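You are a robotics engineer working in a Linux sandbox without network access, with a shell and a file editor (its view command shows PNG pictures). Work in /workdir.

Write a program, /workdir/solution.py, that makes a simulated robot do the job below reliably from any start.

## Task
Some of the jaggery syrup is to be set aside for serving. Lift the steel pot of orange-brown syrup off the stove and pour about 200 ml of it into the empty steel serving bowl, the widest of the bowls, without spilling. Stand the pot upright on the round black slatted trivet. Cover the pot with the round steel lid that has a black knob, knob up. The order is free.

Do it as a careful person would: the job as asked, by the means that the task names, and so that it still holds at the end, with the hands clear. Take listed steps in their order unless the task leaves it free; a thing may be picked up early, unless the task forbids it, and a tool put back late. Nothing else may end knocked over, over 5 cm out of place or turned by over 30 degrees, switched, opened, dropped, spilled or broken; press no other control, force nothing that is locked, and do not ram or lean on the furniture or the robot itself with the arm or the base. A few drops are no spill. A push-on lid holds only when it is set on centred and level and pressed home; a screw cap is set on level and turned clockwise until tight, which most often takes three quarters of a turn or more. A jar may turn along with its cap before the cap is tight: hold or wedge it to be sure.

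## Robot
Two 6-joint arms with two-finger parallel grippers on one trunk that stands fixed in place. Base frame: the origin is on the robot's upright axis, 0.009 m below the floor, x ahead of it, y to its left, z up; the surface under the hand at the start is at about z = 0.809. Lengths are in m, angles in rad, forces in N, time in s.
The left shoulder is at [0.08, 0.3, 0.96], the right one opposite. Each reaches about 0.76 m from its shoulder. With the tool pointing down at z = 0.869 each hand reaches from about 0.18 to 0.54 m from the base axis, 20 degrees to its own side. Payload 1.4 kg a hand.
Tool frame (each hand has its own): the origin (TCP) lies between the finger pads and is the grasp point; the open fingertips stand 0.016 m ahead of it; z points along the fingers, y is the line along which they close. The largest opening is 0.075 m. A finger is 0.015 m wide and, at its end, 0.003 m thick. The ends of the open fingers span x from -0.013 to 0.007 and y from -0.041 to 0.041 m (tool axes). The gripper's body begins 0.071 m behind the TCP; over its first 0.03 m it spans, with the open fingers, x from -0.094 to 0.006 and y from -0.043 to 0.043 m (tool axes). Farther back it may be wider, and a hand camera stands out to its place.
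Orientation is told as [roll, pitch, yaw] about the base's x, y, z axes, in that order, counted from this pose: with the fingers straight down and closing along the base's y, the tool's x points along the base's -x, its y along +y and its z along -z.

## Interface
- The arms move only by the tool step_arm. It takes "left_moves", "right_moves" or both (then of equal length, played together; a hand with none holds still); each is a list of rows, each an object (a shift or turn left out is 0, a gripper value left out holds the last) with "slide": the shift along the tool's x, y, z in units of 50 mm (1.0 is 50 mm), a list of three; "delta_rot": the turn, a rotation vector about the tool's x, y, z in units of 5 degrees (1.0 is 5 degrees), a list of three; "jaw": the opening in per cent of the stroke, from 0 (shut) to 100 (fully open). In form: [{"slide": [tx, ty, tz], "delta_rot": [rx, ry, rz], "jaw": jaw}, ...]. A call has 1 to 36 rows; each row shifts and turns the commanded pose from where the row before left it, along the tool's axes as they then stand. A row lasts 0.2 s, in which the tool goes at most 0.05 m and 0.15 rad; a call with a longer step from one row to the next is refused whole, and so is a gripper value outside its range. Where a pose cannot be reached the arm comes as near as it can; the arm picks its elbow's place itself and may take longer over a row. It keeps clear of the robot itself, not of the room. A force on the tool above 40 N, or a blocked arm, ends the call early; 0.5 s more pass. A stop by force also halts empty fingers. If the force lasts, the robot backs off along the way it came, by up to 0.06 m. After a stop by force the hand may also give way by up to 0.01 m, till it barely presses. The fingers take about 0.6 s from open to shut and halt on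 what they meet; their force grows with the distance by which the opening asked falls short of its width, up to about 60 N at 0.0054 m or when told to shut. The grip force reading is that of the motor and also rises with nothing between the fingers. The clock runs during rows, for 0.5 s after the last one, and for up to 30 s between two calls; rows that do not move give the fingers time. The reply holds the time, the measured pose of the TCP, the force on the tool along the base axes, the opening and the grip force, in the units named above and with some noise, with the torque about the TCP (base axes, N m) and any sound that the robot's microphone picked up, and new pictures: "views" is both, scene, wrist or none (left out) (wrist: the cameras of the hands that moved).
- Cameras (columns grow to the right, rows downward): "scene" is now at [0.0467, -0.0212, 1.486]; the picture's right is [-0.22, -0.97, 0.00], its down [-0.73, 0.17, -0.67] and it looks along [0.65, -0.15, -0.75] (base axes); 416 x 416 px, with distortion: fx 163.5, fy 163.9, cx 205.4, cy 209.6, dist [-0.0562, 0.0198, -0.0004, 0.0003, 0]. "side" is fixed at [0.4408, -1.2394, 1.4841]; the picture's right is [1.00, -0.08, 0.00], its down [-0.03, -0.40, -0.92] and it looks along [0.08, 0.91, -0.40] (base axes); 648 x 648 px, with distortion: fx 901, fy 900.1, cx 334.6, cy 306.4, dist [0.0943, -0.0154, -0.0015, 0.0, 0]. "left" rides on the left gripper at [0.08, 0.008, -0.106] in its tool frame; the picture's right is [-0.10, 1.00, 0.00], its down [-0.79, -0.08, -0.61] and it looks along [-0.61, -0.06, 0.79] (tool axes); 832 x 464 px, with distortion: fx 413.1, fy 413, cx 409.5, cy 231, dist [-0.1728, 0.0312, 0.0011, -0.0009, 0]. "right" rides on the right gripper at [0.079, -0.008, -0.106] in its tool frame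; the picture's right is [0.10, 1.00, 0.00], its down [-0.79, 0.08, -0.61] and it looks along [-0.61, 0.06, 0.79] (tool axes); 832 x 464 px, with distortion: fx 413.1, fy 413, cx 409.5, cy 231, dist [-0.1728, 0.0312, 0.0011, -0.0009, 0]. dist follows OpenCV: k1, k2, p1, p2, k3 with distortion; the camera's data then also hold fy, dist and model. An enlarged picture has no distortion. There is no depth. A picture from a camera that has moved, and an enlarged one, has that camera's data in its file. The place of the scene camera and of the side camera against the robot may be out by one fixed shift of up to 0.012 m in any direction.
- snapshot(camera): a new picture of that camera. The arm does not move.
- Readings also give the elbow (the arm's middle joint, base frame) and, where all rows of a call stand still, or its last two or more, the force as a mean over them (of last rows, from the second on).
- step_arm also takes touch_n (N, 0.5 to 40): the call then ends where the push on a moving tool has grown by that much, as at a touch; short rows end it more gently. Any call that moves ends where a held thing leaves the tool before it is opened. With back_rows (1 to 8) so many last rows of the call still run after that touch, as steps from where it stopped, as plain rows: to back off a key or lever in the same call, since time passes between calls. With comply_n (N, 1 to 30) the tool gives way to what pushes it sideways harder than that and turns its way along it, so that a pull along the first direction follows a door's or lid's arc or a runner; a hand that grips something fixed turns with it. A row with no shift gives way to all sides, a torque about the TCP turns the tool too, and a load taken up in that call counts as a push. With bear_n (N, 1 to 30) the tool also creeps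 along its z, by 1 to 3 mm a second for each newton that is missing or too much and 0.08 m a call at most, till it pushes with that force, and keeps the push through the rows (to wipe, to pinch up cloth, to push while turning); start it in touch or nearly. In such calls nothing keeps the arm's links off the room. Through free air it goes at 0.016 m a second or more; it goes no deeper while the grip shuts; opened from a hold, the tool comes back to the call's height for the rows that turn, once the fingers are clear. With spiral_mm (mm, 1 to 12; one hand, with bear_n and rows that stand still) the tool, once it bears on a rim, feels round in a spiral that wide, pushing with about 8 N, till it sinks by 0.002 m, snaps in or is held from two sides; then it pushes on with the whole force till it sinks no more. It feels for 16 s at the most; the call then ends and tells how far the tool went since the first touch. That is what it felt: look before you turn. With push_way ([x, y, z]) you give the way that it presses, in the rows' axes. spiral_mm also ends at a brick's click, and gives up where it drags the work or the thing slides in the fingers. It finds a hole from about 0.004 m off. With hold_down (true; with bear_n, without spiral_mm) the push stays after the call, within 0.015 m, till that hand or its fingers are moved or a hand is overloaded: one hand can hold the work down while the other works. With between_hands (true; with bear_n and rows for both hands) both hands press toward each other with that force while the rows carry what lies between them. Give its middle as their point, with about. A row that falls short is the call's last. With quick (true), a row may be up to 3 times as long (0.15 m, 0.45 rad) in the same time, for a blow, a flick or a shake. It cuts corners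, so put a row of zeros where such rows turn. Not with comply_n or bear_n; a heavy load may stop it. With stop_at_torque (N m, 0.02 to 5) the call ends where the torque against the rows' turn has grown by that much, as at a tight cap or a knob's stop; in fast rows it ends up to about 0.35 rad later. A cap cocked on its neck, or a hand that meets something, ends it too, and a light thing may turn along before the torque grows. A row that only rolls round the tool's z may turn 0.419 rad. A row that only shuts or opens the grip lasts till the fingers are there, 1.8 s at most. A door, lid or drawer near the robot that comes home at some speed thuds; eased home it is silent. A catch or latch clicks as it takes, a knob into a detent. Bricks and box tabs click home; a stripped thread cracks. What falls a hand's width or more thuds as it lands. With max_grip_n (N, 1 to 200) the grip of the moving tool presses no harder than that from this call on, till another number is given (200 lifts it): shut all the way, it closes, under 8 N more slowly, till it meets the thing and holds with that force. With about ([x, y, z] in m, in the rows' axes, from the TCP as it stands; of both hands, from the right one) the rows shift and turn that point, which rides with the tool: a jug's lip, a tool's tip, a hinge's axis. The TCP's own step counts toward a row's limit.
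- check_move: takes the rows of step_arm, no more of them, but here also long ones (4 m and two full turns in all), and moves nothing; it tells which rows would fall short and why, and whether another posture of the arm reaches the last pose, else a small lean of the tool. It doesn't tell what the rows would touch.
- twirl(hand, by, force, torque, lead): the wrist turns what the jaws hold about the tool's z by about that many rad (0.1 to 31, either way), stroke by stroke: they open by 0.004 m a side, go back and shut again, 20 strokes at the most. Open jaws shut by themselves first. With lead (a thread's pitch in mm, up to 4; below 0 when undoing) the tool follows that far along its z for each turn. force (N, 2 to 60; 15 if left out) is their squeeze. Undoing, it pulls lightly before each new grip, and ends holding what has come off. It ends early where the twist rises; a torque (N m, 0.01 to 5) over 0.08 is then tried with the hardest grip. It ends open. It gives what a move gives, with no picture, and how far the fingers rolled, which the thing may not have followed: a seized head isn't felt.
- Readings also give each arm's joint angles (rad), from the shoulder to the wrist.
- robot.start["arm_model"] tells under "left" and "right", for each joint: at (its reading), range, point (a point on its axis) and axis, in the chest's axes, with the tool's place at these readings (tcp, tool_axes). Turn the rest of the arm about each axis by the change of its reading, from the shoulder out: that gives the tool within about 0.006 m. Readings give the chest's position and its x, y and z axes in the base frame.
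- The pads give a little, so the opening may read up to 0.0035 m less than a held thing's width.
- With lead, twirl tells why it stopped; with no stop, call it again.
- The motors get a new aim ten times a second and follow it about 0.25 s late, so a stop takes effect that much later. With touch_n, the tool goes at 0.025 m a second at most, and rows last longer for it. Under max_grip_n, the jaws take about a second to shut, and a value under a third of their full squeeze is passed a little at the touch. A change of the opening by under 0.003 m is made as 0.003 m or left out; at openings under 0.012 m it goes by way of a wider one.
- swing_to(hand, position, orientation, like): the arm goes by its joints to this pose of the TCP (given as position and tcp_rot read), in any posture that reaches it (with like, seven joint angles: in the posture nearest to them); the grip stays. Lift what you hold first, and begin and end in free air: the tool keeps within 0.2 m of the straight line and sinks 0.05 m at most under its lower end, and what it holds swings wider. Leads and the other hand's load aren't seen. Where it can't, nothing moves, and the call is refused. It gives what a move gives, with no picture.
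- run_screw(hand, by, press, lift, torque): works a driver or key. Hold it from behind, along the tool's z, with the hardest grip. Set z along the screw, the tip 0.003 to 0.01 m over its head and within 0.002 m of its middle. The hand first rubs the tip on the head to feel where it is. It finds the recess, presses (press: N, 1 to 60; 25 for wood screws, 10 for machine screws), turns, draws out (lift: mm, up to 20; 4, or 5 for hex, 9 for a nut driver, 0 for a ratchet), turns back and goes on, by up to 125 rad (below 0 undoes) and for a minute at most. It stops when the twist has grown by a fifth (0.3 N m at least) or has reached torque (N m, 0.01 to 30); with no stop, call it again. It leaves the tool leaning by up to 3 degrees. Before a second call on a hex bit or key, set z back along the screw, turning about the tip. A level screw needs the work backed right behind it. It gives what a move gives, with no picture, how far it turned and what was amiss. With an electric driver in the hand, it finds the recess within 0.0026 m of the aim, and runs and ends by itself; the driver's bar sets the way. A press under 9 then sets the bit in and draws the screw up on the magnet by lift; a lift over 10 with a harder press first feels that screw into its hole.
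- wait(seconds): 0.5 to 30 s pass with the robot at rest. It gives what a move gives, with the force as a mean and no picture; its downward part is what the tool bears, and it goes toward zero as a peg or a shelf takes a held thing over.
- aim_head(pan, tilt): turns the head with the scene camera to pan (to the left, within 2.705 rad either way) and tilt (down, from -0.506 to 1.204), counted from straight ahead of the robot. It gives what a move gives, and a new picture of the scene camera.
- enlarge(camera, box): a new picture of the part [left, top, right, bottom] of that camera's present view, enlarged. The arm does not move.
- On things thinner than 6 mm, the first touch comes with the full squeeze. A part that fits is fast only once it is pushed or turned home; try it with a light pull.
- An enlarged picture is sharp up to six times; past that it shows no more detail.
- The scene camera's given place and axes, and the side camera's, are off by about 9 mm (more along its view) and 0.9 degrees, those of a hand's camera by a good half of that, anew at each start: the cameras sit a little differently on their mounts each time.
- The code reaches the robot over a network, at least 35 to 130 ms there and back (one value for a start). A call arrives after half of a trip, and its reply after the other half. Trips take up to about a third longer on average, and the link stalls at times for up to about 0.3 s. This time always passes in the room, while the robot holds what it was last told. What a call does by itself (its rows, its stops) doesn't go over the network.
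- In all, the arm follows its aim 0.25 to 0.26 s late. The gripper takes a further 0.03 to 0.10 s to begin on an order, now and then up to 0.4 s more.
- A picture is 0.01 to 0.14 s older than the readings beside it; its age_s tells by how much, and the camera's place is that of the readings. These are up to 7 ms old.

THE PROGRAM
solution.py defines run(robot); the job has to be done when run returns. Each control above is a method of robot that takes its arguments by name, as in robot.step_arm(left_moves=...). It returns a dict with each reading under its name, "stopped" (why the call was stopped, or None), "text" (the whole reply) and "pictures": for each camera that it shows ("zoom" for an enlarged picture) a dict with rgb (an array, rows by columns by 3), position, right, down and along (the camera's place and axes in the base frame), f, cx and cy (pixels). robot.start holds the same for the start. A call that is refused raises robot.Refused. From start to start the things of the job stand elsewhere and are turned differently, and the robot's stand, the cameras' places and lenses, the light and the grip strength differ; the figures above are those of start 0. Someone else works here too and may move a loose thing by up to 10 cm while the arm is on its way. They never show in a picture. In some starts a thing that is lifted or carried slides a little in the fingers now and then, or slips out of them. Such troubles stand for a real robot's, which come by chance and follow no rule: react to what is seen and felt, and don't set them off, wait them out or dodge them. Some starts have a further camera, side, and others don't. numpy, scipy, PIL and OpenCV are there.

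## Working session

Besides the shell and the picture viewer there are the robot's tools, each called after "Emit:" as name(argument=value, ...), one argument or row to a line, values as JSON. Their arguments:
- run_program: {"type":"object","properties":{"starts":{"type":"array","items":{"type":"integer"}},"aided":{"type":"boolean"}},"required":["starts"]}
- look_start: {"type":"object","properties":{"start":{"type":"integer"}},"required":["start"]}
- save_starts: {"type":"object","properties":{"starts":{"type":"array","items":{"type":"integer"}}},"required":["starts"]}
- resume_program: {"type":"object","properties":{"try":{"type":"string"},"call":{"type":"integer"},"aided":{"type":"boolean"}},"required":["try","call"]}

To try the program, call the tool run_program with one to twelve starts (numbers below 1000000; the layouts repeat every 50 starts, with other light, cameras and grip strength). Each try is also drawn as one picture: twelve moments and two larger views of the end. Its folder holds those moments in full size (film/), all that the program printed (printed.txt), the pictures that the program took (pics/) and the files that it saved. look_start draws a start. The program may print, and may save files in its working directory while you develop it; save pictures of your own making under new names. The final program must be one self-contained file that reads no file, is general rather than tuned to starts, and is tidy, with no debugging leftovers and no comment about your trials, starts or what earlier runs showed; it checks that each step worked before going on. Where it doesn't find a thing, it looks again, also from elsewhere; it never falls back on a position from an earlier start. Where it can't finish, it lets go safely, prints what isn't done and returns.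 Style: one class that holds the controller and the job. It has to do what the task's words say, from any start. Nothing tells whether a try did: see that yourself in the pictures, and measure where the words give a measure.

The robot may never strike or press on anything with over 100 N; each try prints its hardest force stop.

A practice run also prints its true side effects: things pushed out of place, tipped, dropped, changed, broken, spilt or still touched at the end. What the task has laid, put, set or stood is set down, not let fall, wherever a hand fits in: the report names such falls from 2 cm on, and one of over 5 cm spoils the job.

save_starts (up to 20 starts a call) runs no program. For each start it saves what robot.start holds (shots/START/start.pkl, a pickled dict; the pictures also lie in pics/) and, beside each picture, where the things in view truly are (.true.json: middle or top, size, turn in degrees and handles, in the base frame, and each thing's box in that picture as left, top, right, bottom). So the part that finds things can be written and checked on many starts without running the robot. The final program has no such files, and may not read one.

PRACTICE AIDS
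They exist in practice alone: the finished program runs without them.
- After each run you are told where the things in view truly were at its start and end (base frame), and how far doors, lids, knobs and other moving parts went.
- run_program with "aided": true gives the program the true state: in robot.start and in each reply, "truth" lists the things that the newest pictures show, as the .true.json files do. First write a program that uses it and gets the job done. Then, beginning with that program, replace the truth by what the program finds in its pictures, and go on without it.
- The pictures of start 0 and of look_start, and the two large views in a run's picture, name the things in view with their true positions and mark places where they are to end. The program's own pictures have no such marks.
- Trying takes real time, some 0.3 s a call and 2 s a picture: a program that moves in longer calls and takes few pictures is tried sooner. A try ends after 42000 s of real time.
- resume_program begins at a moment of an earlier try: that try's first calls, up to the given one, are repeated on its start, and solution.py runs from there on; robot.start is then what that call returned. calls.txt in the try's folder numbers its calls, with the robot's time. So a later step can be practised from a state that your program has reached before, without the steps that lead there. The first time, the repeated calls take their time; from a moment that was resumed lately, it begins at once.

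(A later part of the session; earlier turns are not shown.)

View /tmp/m0.png

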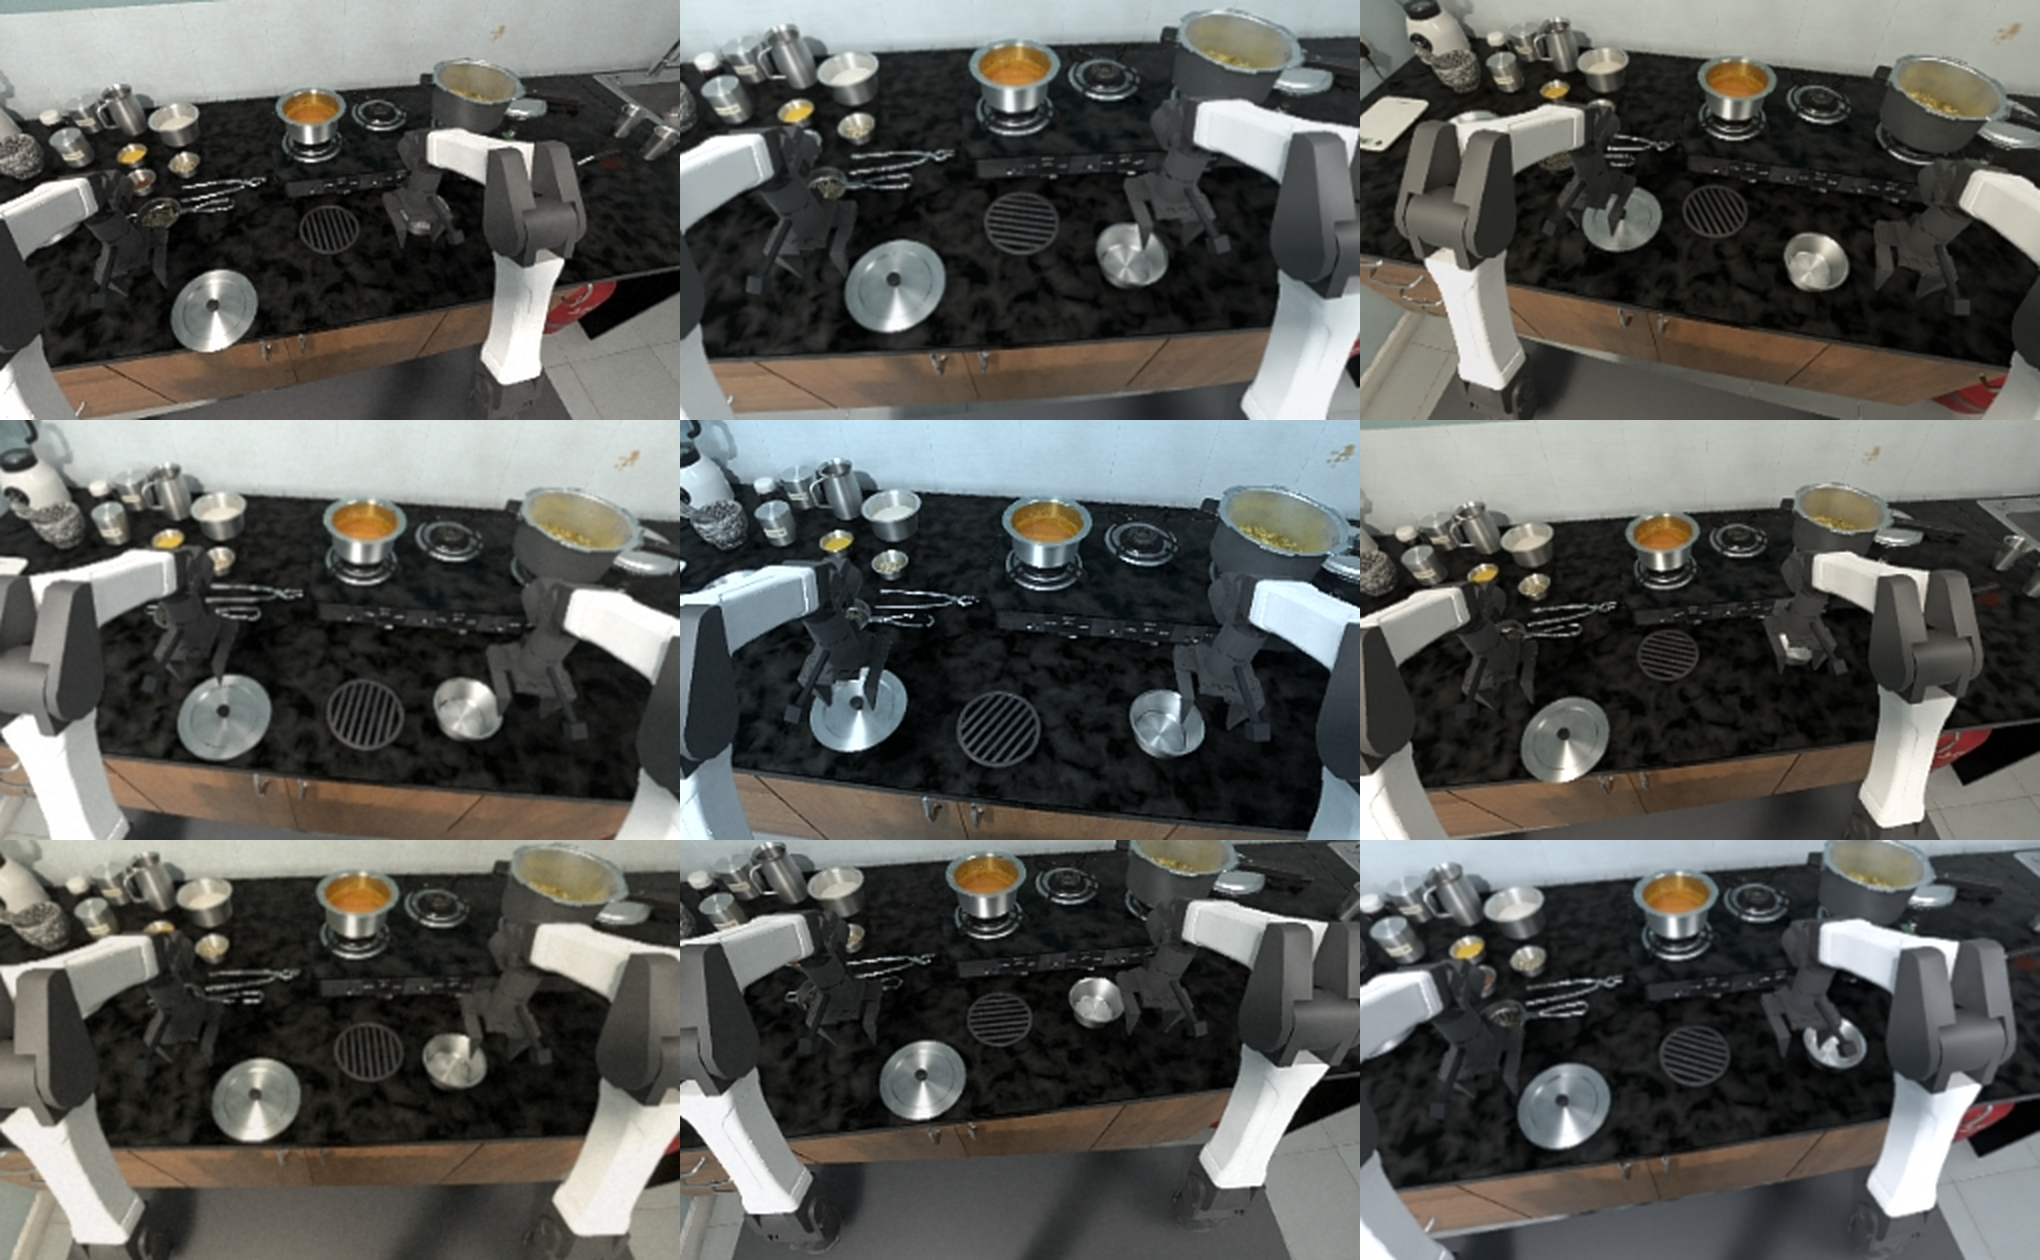

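View /tmp/s.png

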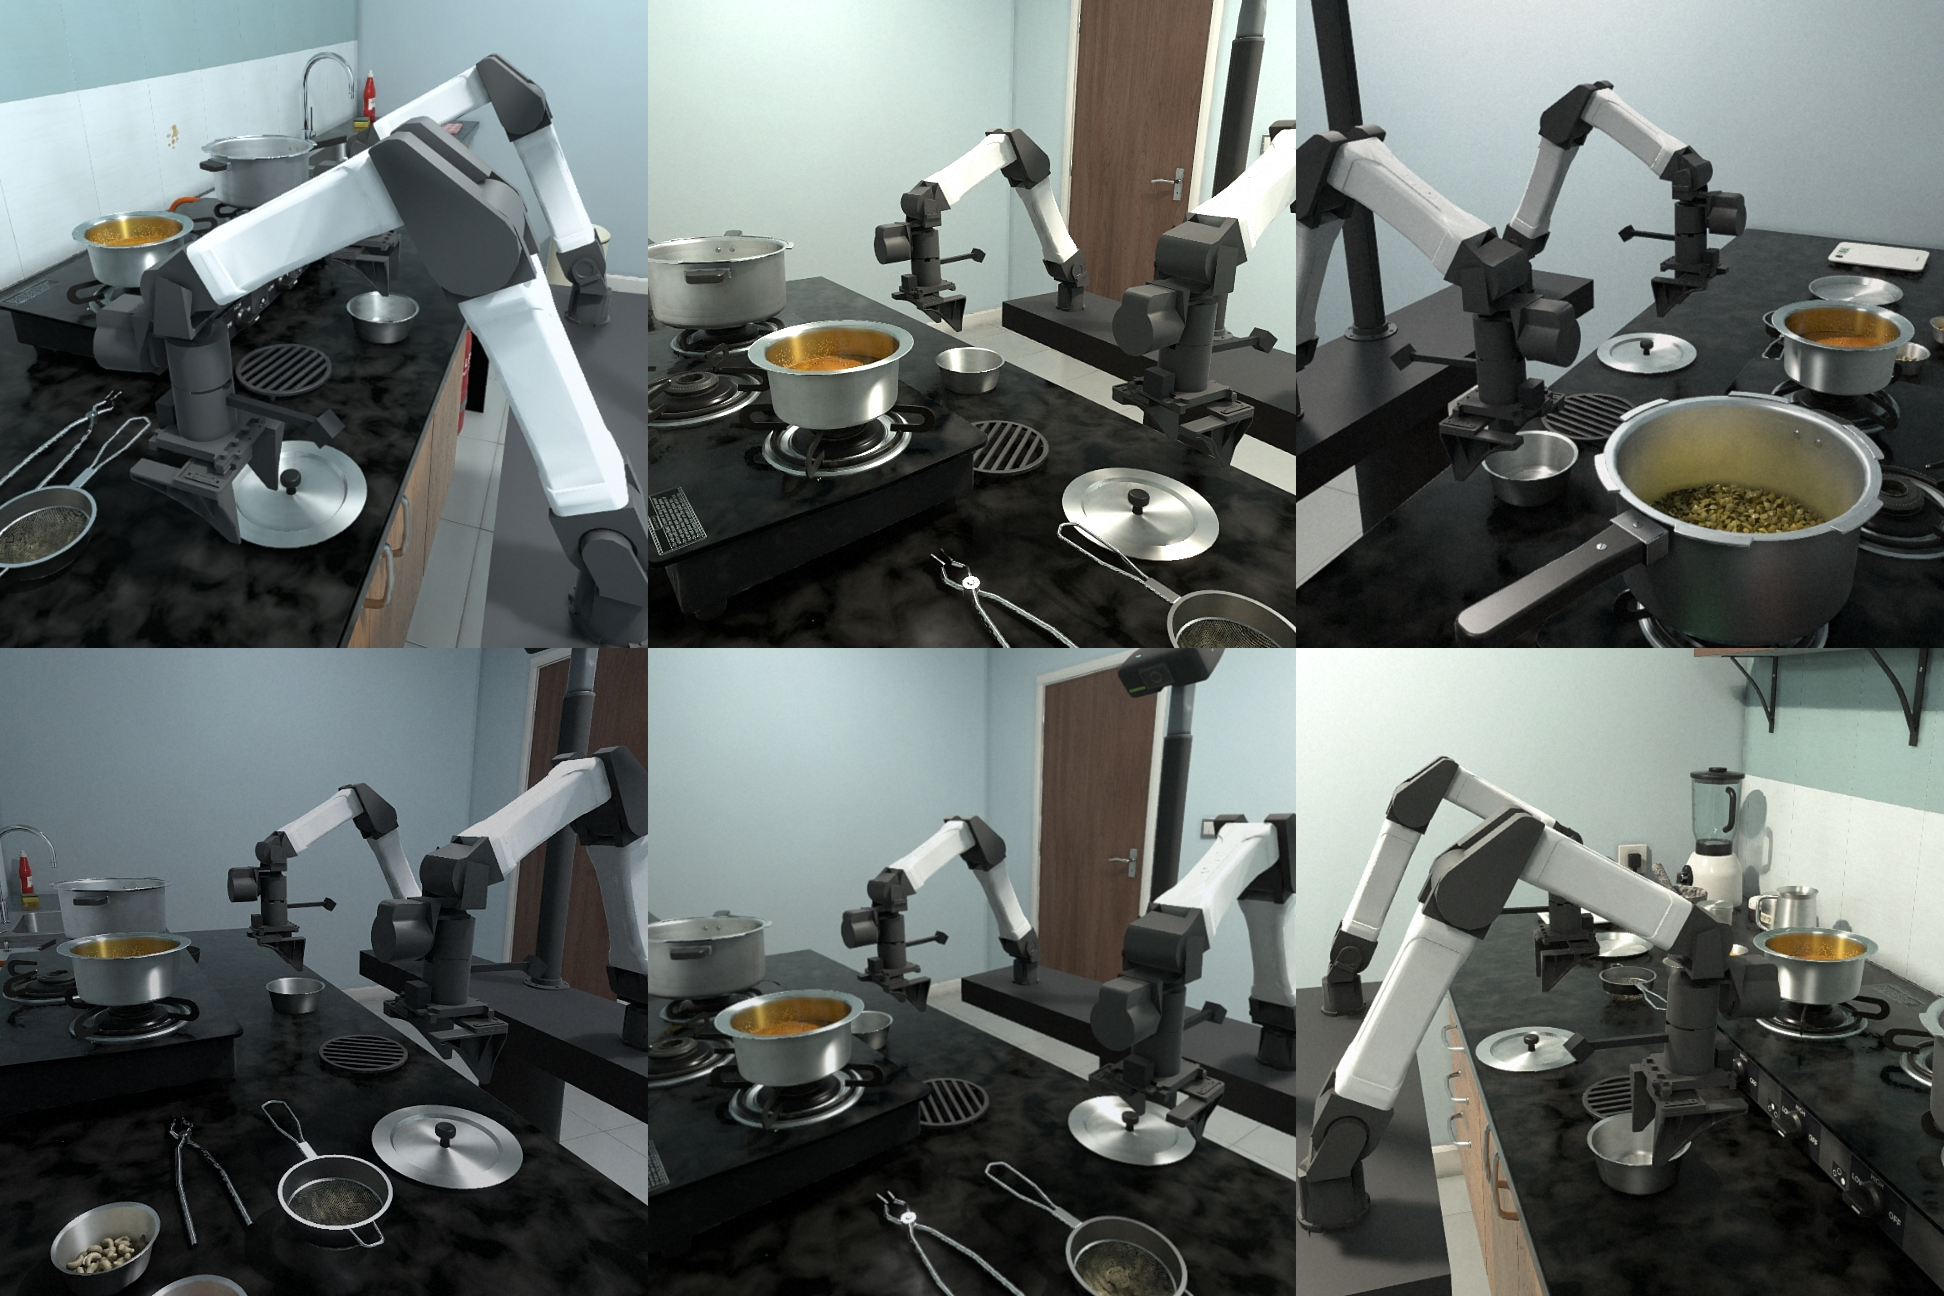

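```bash
mkdir -p /workdir/dev && cd /workdir/dev && cat > lib.py <<'E'
import math, pickle, json
import numpy as np, cv2
from scipy.spatial.transform import Rotation as Rot
DOWN = np.diag([-1.0, 1.0, -1.0])
UP = np.array([0.0, 0.0, 1.0])
def unit(v):
    v = np.asarray(v, float); return v / np.linalg.norm(v)
def turn(axis, a):
    return Rot.from_rotvec(unit(axis) * a).as_matrix()
def from_rpy(r): return Rot.from_euler('xyz', r).as_matrix() @ DOWN
def to_rpy(R): return Rot.from_matrix(R @ DOWN).as_euler('xyz')
def heading(a): return np.array([math.cos(a), math.sin(a), 0.0])
LO = np.array([-2.58309,-1.53589,0.03491,-1.53589,0.03491,-2.05949]); HI=np.array([3.01942,2.05949,3.05433,1.53589,3.10669,2.05949])
def fk(model, q, chest=(0,0,0.96)):
    p = np.array(model['tcp'], float); R = np.array(model['tool_axes'], float).T
    for i in reversed(range(7)):
        ax = np.array(model['axis'][i], float)
        if not ax.any(): continue
        T = turn(ax, q[i] - model['at'][i]); o = np.array(model['point'][i])
        p = o + T @ (p - o); R = T @ R
    return p + chest, R
def ik(hand, p, R):
    s = 1 if hand == 'right' else -1
    W = p - 0.1666 * R[:, 2] - 0.0437 * R[:, 0] - np.array([0.06, -0.3 * s, 0.96])
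    az = math.atan2(W[1], W[0]); f = heading(az); l = np.cross(UP, f)
    z = R[:, 2]
    side = math.asin(np.clip(z @ l, -1, 1))
    dip = math.atan2(-z[2], z @ f)
    r = math.hypot(W[0], W[1]) - 0.02 - 0.0739 * math.cos(dip); h = W[2] + 0.0739 * math.sin(dip)
    a, b = 0.264, 0.2523
    d = math.hypot(r, h); dd = min(d, a + b - 1e-6)
    e1 = math.atan2(h, r) + math.acos(np.clip((a*a + dd*dd - b*b) / (2*a*dd), -1, 1))
    e2 = math.atan2(h, r) - math.acos(np.clip((b*b + dd*dd - a*a) / (2*b*dd), -1, 1))
    q2 = math.pi/2 - e1; q3 = 1.811 - e2 - q2; q4 = math.pi/2 + dip - q2 - q3
    x0 = -f * math.sin(dip) - UP * math.cos(dip); y0 = np.cross(z, x0)
    roll = math.atan2(R[:, 0] @ y0, R[:, 0] @ x0)
    q = np.array([s * az, q2, q3, q4, math.pi/2 - s * side, s * roll])
    return q, a + b - d, float(min((q - LO).min(), (HI - q).min()))
def q7(q): return [float(v) for v in (q[0], q[1], 0, *q[2:])]
def tool_R(az, dip, roll):
    f = heading(az); z = f * math.cos(dip) - UP * math.sin(dip)
    x0 = -f * math.sin(dip) - UP * math.cos(dip); y0 = np.cross(z, x0)
    x = x0 * math.cos(roll) + y0 * math.sin(roll)
    return np.column_stack([x, np.cross(z, x), z])
class Dev:
    def __init__(s, robot):
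        s.r = robot; s.last = robot.start; s.truth = {}; s.n = 0
        s.cmd = {h: s.pose(h) for h in ('left', 'right')}
        s.take(robot.start)
    def pose(s, h): return np.array(s.last[h + '_position']), from_rpy(s.last[h + '_tcp_rot'])
    def take(s, rep, tag=None):
        if 'left_position' in rep: s.last = rep
        t = rep.get('truth')
        if t:
            for x in (t['things'] if isinstance(t, dict) and 'things' in t else t):
                if isinstance(x, dict): s.truth[x['name']] = x
        if tag:
            pickle.dump(dict(rep, last={k: v for k, v in s.last.items() if k != 'pictures'}, known=s.truth), open(f'd{s.n:02d}_{tag}.pkl', 'wb')); s.n += 1
        if rep.get('stopped'): print('STOPPED', rep['stopped'])
        return rep
    def show(s, h, tag=''):
        p, R = s.pose(h); cp, cR = s.cmd[h]; L = s.last
        print(tag, h, 't', L['time_s'], 'p', p, 'err', np.round((p - cp) * 1000, 1), np.round(np.degrees(Rot.from_matrix(R @ cR.T).as_rotvec()), 1), 'F', L[h + '_ft_force'], 'T', L[h + '_torque'], 'gap', L[h + '_finger_gap'], L[h + '_grip_force'], 'q', L[h + '_joint angles'])
    def swing(s, h, p, R):
        p = np.array(p, float); q, _, _ = ik(h, p, R)
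        s.take(s.r.swing_to(hand=h, position=[float(v) for v in p], orientation=[float(v) for v in to_rpy(R)], like=q7(q)))
        s.cmd[h] = (p, R)
    def rows(s, h, poses, jaw=None):
        p, R = s.cmd[h]; out = []
        for p2, R2 in poses:
            row = dict(slide=[float(v) for v in R.T @ (p2 - p) / 0.05], delta_rot=[float(v) for v in np.degrees(Rot.from_matrix(R.T @ R2).as_rotvec()) / 5])
            if jaw is not None: row['jaw'] = jaw
            out.append(row); p, R = p2, R2
        s.cmd[h] = (p, R); return out
    def line(s, h, p2, R2=None, step=0.03, astep=0.1, n=None):
        p, R = s.cmd[h]; p2 = np.array(p2, float); R2 = R if R2 is None else R2
        w = Rot.from_matrix(R.T @ R2).as_rotvec()
        n = n or max(1, math.ceil(np.linalg.norm(p2 - p) / step), math.ceil(np.linalg.norm(w) / astep))
        return [(p + (p2 - p) * k / n, R @ Rot.from_rotvec(w * k / n).as_matrix()) for k in range(1, n + 1)]
    def move(s, h, p2, R2=None, step=0.03, astep=0.1, jaw=None, **kw):
        return s.path(h, s.line(h, p2, R2, step, astep), jaw, **kw)
    def path(s, h, poses, jaw=None, **kw):
        rows = s.rows(h, poses, jaw)
        for i in range(0, len(rows), 36):
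            rep = s.take(s.r.step_arm(**{h + '_moves': rows[i:i + 36]}, **kw))
        return rep
    def jaw(s, h, v, n=1, **kw): return s.take(s.r.step_arm(**{h + '_moves': [dict(jaw=v)] * n}, **kw))
    def snap(s, c, tag=None): return s.take(s.r.snapshot(camera=c), tag or c)
    def zoom(s, c, pic, P, half, tag='zoom'):
        u = project(pic, np.array(P)[None])[0]; d = np.linalg.norm(np.array(P) - pic['position']); w = half * pic['f'] / d
        H, W = pic['rgb'].shape[:2]
        box = [int(max(0, u[0] - w)), int(max(0, u[1] - w)), int(min(W, u[0] + w)), int(min(H, u[1] + w))]
        return s.take(s.r.enlarge(camera=c, box=box), tag)
def project(pic, P):
    d = np.asarray(P, float) - pic['position']; z = d @ pic['along']
    x = d @ pic['right'] / z; y = d @ pic['down'] / z
    k = pic.get('dist')
    if k is not None:
        r2 = x*x + y*y; g = 1 + r2 * (k[0] + r2 * (k[1] + r2 * k[4]))
        x, y = x*g + 2*k[2]*x*y + k[3]*(r2 + 2*x*x), y*g + k[2]*(r2 + 2*y*y) + 2*k[3]*x*y
    return np.stack([pic['cx'] + pic['f'] * x, pic['cy'] + pic.get('fy', pic['f']) * y], -1)
E
cat > t_ik.py <<'E'
from lib import *
d=pickle.load(open('../shots/0/start.pkl','rb'))
rng=np.random.default_rng(0)
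for h in ('left','right'):
  for k in range(4):
    q=np.array([0.3,0.6,1.5,0.3,1.5,0.2])+rng.uniform(-.6,.6,6)
    p,R=fk(d['arm_model'][h],q7(q)); print(h,np.round(ik(h,p,R)[0]-q,4))
E
python3 t_ik.py
cat > e1.py <<'E'
def run(robot):
    np.set_printoptions(precision=4, suppress=True, linewidth=200)
    print(type(robot.start['truth']), str(robot.start['truth'])[:300])
    D = Dev(robot); T = D.truth
    pot = np.array(T['steel pot']['centre']); bowl = np.array(T['steel serving bowl']['centre'])
    lid = np.array(T['steel pot lid']['centre']); tri = np.array(T['trivet']['centre'])
    side = robot.start['pictures']['side']
    for h, s in (('right', -1), ('left', 1)):
        D.move(h, [0.36, 0.3 * s, 0.98]); D.show(h, 'up')
        D.jaw(h, 100, 2); D.show(h, 'still')
        D.move(h, [0.30, 0.5 * s, 1.0], tool_R(0.6 * s, 1.4, 0)); D.show(h, 'aside')
    print(D.last['text'])
    rep = D.take(robot.aim_head(pan=0.0, tilt=0.85), 'head'); sc = rep['pictures']['scene']
    for n, P in (('pot', pot), ('bowl', bowl), ('lid', lid), ('tri', tri)):
        rep = D.zoom('scene', sc, P, 0.14, n)
    print(rep.keys(), rep['text'], {k: (v if k != 'rgb' else v.shape) for k, v in rep['pictures']['zoom'].items()})
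    D.zoom('side', side, pot, 0.11, 'sidepot'); D.zoom('side', side, lid, 0.1, 'sidelid'); D.zoom('side', side, bowl, 0.08, 'sidebowl')
    h = 'left'
    az = math.atan2(pot[1] - 0.3, pot[0] - 0.06); top = pot + [0, 0, 0.037]
    R = tool_R(az, math.radians(20), math.pi / 2)
    g = top - heading(az) * 0.09
    print(ik(h, g, R))
    D.swing(h, g - R[:, 2] * 0.15, R); D.show(h, 'pre'); D.snap(h)
    D.move(h, g - R[:, 2] * 0.05); D.show(h, 'near'); D.snap(h)
    D.zoom('side', side, g - R[:, 2] * 0.05, 0.12, 'sidegrip')
    D.jaw(h, 0); D.show(h, 'shut'); D.snap(h)
    D.zoom('side', side, g - R[:, 2] * 0.05, 0.12, 'sidegrip')
E
cat lib.py e1.py > ../solution.py
```

```text
left [ 0.0006 -0.0015  0.0035 -0.0021  0.0006 -0.0004]
left [-0.     -0.0016  0.0018 -0.0002 -0.      0.    ]
left [ 0.0005 -0.001   0.002  -0.0009  0.0005  0.0001]
left [ 0.0003 -0.002   0.0045 -0.0025  0.0003 -0.0001]
right [ 0.0004 -0.0017  0.0013  0.0005 -0.0001  0.0005]
right [-0.0002 -0.0023  0.0043 -0.002  -0.0001  0.0001]
right [-0.0002 -0.0014  0.0022 -0.0009  0.     -0.    ]
right [-0.0001 -0.0019  0.0028 -0.0009 -0.      0.0001]
```

Emit:
run_program(
  starts=[2],
  aided=true,
)

```text
start 2: the program ran to its end; ended at 16 s after 22 calls; force stops 0; side effects: none; picture: runs/003_start2/film.png
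truly, at the start (base frame, m): steel pot middle [0.781, 0.081, 0.987], turned -87.0 degrees; steel serving bowl middle [0.441, -0.152, 0.832], turned -23.0 degrees; trivet middle [0.545, 0.074, 0.812], turned -144.0 degrees; steel pot lid middle [0.48, 0.284, 0.818], turned -87.0 degrees; right burner knob middle [0.654, -0.317, 0.86], turned to 0.0 degrees (shut 0.0, open 170.0); wire strainer middle [0.604, 0.434, 0.829], turned -84.0 degrees; rear burner knob middle [0.644, -0.152, 0.86], turned to 0.0 degrees (shut 0.0, open 170.0); pot tongs middle [0.711, 0.344, 0.81], turned -79.0 degrees; tongs arm middle [0.73, 0.333, 0.812], turned to 9.0 degrees (shut 0.0, open 32.0); left burner knob middle [0.635, 0.012, 0.86], turned to 0.0 degrees (shut 0.0, open 170.0); pan support middle [0.806, -0.368, 0.929], turned -87.0 degrees; burner head middle [0.806, -0.368, 0.922], turned -87.0 degrees; pressure cooker middle [0.786, -0.429, 1.008], turned -109.0 degrees; burner head middle [0.781, 0.081, 0.922], turned -87.0 degrees; pan support middle [0.782, 0.079, 0.929], turned -87.0 degrees; small steel bowl middle [0.805, 0.468, 0.824], turned -87.0 degrees
truly, at the end (base frame, m): steel pot middle [0.781, 0.081, 0.987], turned -87.0 degrees; steel serving bowl middle [0.441, -0.152, 0.832], turned -23.0 degrees; trivet middle [0.545, 0.074, 0.812], turned -144.0 degrees; steel pot lid middle [0.48, 0.284, 0.818], turned -87.0 degrees; burner head middle [0.781, 0.081, 0.922], turned -87.0 degrees; pan support middle [0.782, 0.079, 0.929], turned -87.0 degrees; left burner knob middle [0.635, 0.012, 0.86], turned to 0.0 degrees (shut 0.0, open 170.0); rear burner knob middle [0.644, -0.152, 0.86], turned to 0.0 degrees (shut 0.0, open 170.0); pot tongs middle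 [0.711, 0.344, 0.81], turned -79.0 degrees; tongs arm middle [0.73, 0.333, 0.812], turned to 9.0 degrees (shut 0.0, open 32.0); burner head middle [0.899, -0.138, 0.922], turned -87.0 degrees; pan support middle [0.899, -0.139, 0.929], turned -87.0 degrees; right burner knob middle [0.654, -0.317, 0.86], turned to 0.0 degrees (shut 0.0, open 170.0); wire strainer middle [0.604, 0.434, 0.829], turned -84.0 degrees
truly, parts that move: right burner knob turns from 0 (shut) to 170 (open) degrees: 0 at the start, 0 to 0 on the way, 0 at the end; rear burner knob turns from 0 (shut) to 170 (open) degrees: 0 at the start, 0 to 0 on the way, 0 at the end; tongs arm turns from 0 (shut) to 32 (open) degrees: 9 at the start, 9 to 9 on the way, 9 at the end; left burner knob turns from 0 (shut) to 170 (open) degrees: 0 at the start, 0 to 0 on the way, 0 at the end
 gap 0.0749 0.2 q [-0.688, 0.154, 0.0, 1.557, 1.262, 1.559, -0.086]
up left t 5.8 p [0.3594 0.3015 0.975 ] err [-0.6  1.5 -5. ] [-0.   0.9  0.1] F [0.9, 0.3, -2.7] T [0.01, -0.02, -0.03] gap 0.0749 0.1 q [-0.007, 0.29, 0.0, 1.515, 1.354, 1.566, -0.005]
still left t 6.9 p [0.3595 0.3014 0.975 ] err [-0.5  1.4 -5. ] [-0.   0.9  0.1] F [0.3, 0.6, -1.8] T [0.01, -0.05, 0.02] gap 0.0749 0.1 q [-0.007, 0.29, 0.0, 1.515, 1.354, 1.566, -0.005]
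aside left t 8.9 p [0.2974 0.5004 1.0013] err [-2.6  0.4  1.3] [0.  0.2 0.2] F [-2.5, -4.1, -3.1] T [0.04, 0.03, 0.03] gap 0.0749 0.1 q [-0.695, 0.164, 0.0, 1.548, 1.264, 1.559, -0.089]
time_s: 8.9
left_position: [0.2974, 0.5004, 1.0013]
left_tcp_rot: [0.002, -0.168, 0.604]
left_ft_force: [-2.5, -4.1, -3.1]
left_torque: [0.04, 0.03, 0.03]
left_finger_gap: 0.0749
left_grip_force: 0.1
left_joint angles: [-0.695, 0.164, 0.0, 1.548, 1.264, 1.559, -0.089]
left_elbow: [0.1081, 0.3401, 1.22]
right_position: [0.2973, -0.498, 1.0015]
right_tcp_rot: [-0.003, -0.169, -0.602]
right_ft_force: [-2.1, 3.0, -2.5]
right_torque: [0.02, 0.04, 0.0]
right_finger_gap: 0.0749
right_grip_force: 0.1
right_joint angles: [-0.689, 0.155, 0.0, 1.557, 1.262, 1.56, -0.086]
right_elbow: [0.1071, -0.339, 1.2209]
left joints allow a turn about the tool's z of: [1.92, -2.269]
chest position: [0.0, -0.0002, 0.9601]
chest axes: [[1.0, 0.0, 0.0], [0.0, 1.0, 0.0], [0.0, 0.0, 1.0]]
head pan, tilt: [0.229, 0.915]
dict_keys(['stopped', 'text', '6.89 times; it has an f, cx and cy of its own', 'truth', 'pictures']) 6.89 times; it has an f, cx and cy of its own {'position': array([ 0.0486, -0.0001,  1.4854]), 'right': array([-0.0009, -1.    ,  0.    ]), 'down': array([-0.7503,  0.0007, -0.6611]), 'along': array([ 0.661 , -0.0006, -0.7503]), 'f': 1224.2, 'cx': 322.1, 'cy': 104.5, 'age_s': 0.022, 'rgb': (416, 416, 3)}
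(array([ 0.3809,  0.7137,  1.3099, -0.1025,  1.6516, -1.5413]), 0.07206445730542554, 0.5181665150710493)
pre left t 12.5 p [0.5621 0.1471 1.0709] err [ 2.1 -1.  -4.4] [-0.3  0.8 -0.2] F [3.7, -1.1, 2.0] T [0.0, 0.17, -0.02] gap 0.0749 0.1 q [0.412, 0.147, 0.0, 1.923, -0.136, 1.674, -1.524]
near left t 14.0 p [0.6451 0.1196 1.0458] err [-4.8 -1.2  4.7] [-0.5 -0.1  0.2] F [-8.8, 2.4, -1.3] T [-0.05, -0.06, 0.06] gap 0.0749 0.0 q [0.396, 0.494, 0.0, 1.58, -0.154, 1.667, -1.529]
shut left t 15.6 p [0.6455 0.1198 1.0454] err [-4.4 -1.   4.3] [-0.  -0.1 -0. ] F [-6.5, 1.6, -2.7] T [0.0, -0.06, 0.08] gap 0.0 35.7 q [0.396, 0.494, 0.0, 1.58, -0.154, 1.667, -1.536]
```

```bash
cd /workdir; cat > dev/mont.py <<'E'
import sys,glob
from PIL import Image, ImageDraw
def mont(files,out,H=420,W=1700):
    ims=[]
    for f in files:
        m=Image.open(f).convert('RGB') if isinstance(f,str) else Image.fromarray(f)
        m=m.resize((int(m.width*H/m.height),H),Image.LANCZOS)
        if isinstance(f,str): ImageDraw.Draw(m).text((3,3),f.split('/')[-1],fill=(255,255,0))
        ims.append(m)
    x=y=0;pos=[];mw=0
    for m in ims:
        if x+m.width>W and x>0: x=0;y+=H
        pos.append((x,y));x+=m.width;mw=max(mw,x)
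    M=Image.new('RGB',(mw,y+H))
    for m,p in zip(ims,pos): M.paste(m,p)
    M.save(out)
if __name__=='__main__':
    mont(sys.argv[3:],'/tmp/m.png',int(sys.argv[1]),int(sys.argv[2]))
E
ls runs/003_start2 runs/003_start2/pics; head -5 runs/003_start2/printed.txt; cat runs/003_start2/calls.txt | cut -c1-150| head -8; python3 dev/mont.py 464 1700 $(ls runs/003_start2/pics/*.png | grep -v 000_)
```

```text
runs/003_start2:
calls.txt
d00_head.pkl
d01_pot.pkl
d02_bowl.pkl
d03_lid.pkl
d04_tri.pkl
d05_sidepot.pkl
d06_sidelid.pkl
d07_sidebowl.pkl
d08_left.pkl
d09_left.pkl
d10_sidegrip.pkl
d11_left.pkl
d12_sidegrip.pkl
film
film.png
pics
printed.txt
solution.py

runs/003_start2/pics:
000_left.json
000_left.png
000_right.json
000_right.png
000_scene.json
000_scene.png
000_side.json
000_side.png
008_scene.json
008_scene.png
009_zoom.json
009_zoom.png
010_zoom.json
010_zoom.png
011_zoom.json
011_zoom.png
012_zoom.json
012_zoom.png
013_zoom.json
013_zoom.png
014_zoom.json
014_zoom.png
015_zoom.json
015_zoom.png
017_left.json
017_left.png
019_left.json
019_left.png
020_zoom.json
020_zoom.png
023_left.json
023_left.png
024_zoom.json
024_zoom.png
<class 'list'> [{'name': 'steel pot', 'centre': [0.781, 0.081, 0.987], 'size': [0.18, 0.18, 0.074], 'yaw': -87.0, 'tilt': 0, 'foot_top_z': [0.95, 1.024]}, {'name': 'steel serving bowl', 'centre': [0.441, -0.152, 0.832], 'size': [0.128, 0.128, 0.055], 'yaw': -23.0, 'tilt': 0, 'foot_top_z': [0.805, 0.859]}, {'name':
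up right t 1.4 p [ 0.3598 -0.3003  0.9753] err [-0.2 -0.3 -4.7] [-0.   0.9  0. ] F [0.3, -0.1, -2.0] T [-0.01, -0.04, -0.03] gap 0.0749 0.0 q [0.003, 0.279, 0.0, 1.525, 1.342, 1.578, -0.003]
still right t 2.4 p [ 0.3598 -0.3002  0.9752] err [-0.2 -0.2 -4.8] [-0.   0.9  0. ] F [0.4, 0.2, -1.8] T [0.0, -0.03, -0.03] gap 0.0749 0.1 q [0.003, 0.279, 0.0, 1.525, 1.342, 1.578, -0.003]
aside right t 4.4 p [ 0.2972 -0.4977  1.0022] err [-2.8  2.3  2.2] [-0.2  0.1 -0.2] F [-3.9, 3.7, -3.4] T [-0.09, 0.05, -0.02] gap 0.0749 0.2 q [-0.688, 0.154, 0.0, 1.557, 1.262, 1.559, -0.086]
up left t 5.8 p [0.3594 0.3015 0.975 ] err [-0.6  1.5 -5. ] [-0.   0.9  0.1] F [0.9, 0.3, -2.7] T [0.01, -0.02, -0.03] gap 0.0749 0.1 q [-0.007, 0.29, 0.0, 1.515, 1.354, 1.566, -0.005]
1 1.4 s step_arm
2 2.4 s step_arm
3 4.4 s step_arm
4 5.8 s step_arm
5 6.9 s step_arm
6 8.9 s step_arm
7 10.1 s aim_head
8 10.3 s enlarge
```

View /tmp/m.png

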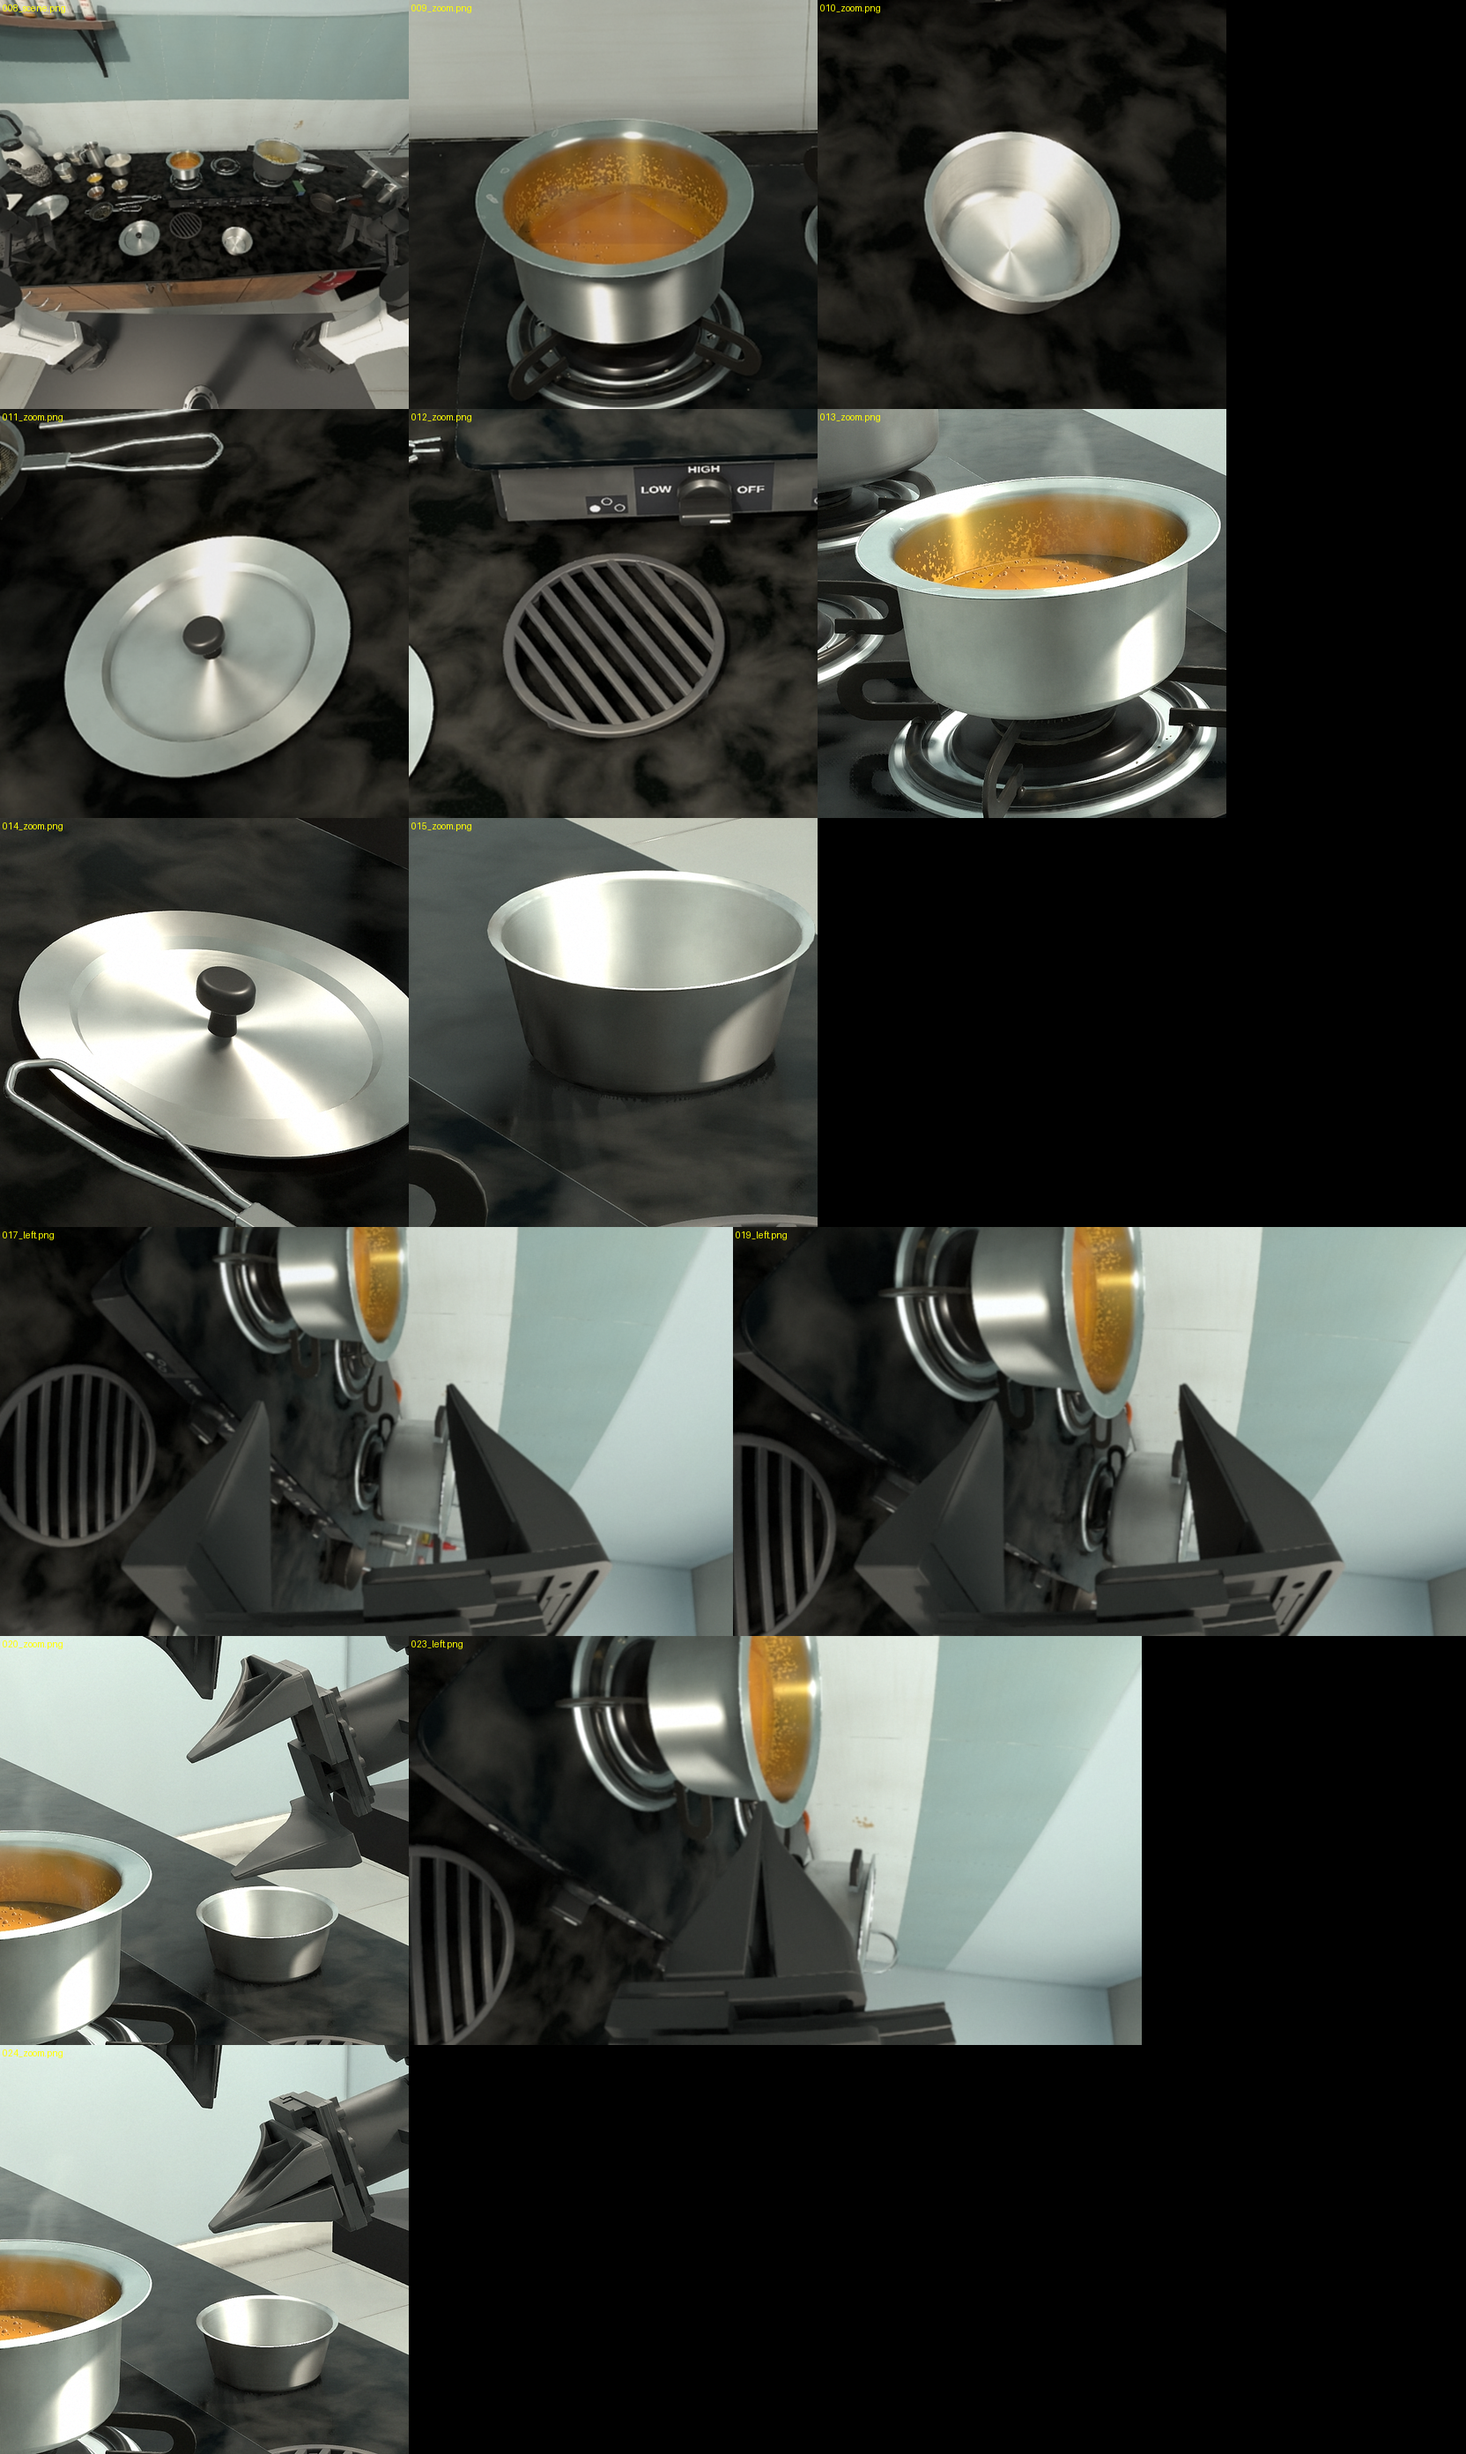

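```bash
cd /workdir/dev; cat > e2.py <<'E'
def run(robot):
    np.set_printoptions(precision=4, suppress=True, linewidth=200)
    D = Dev(robot); T = D.truth
    pot = np.array(T['steel pot']['centre'])
    side = robot.start['pictures']['side']
    h = 'left'
    D.move(h, [0.36, 0.3, 0.98])
    az = math.atan2(pot[1] - 0.3, pot[0] - 0.06); top = pot + [0, 0, 0.036]
    R = tool_R(az, math.radians(15), math.pi / 2)
    g = top - heading(az) * 0.089
    D.swing(h, g - R[:, 2] * 0.12, R)
    D.move(h, g - R[:, 2] * 0.04, jaw=40); D.show(h, 'near')
    D.move(h, g + R[:, 2] * 0.004, step=0.008); D.show(h, 'at')
    D.zoom('side', side, g, 0.06, 'sidegrip'); print(T['steel pot'])
    D.jaw(h, 0, 2); D.show(h, 'shut'); D.snap(h)
    D.zoom('side', side, g, 0.06, 'sidegrip'); print(T['steel pot'])
    for k in range(4):
        D.move(h, D.cmd[h][0] + [0, 0, 0.015], step=0.005); D.show(h, 'lift')
        D.zoom('side', side, g + heading(az) * 0.05, 0.13, 'sidegrip'); print(T['steel pot'])
    D.take(robot.wait(seconds=5)); D.show(h, 'wait'); D.snap(h); print(T['steel pot'])
E
cat lib.py e2.py > ../solution.py
```

```text
(no output)
```

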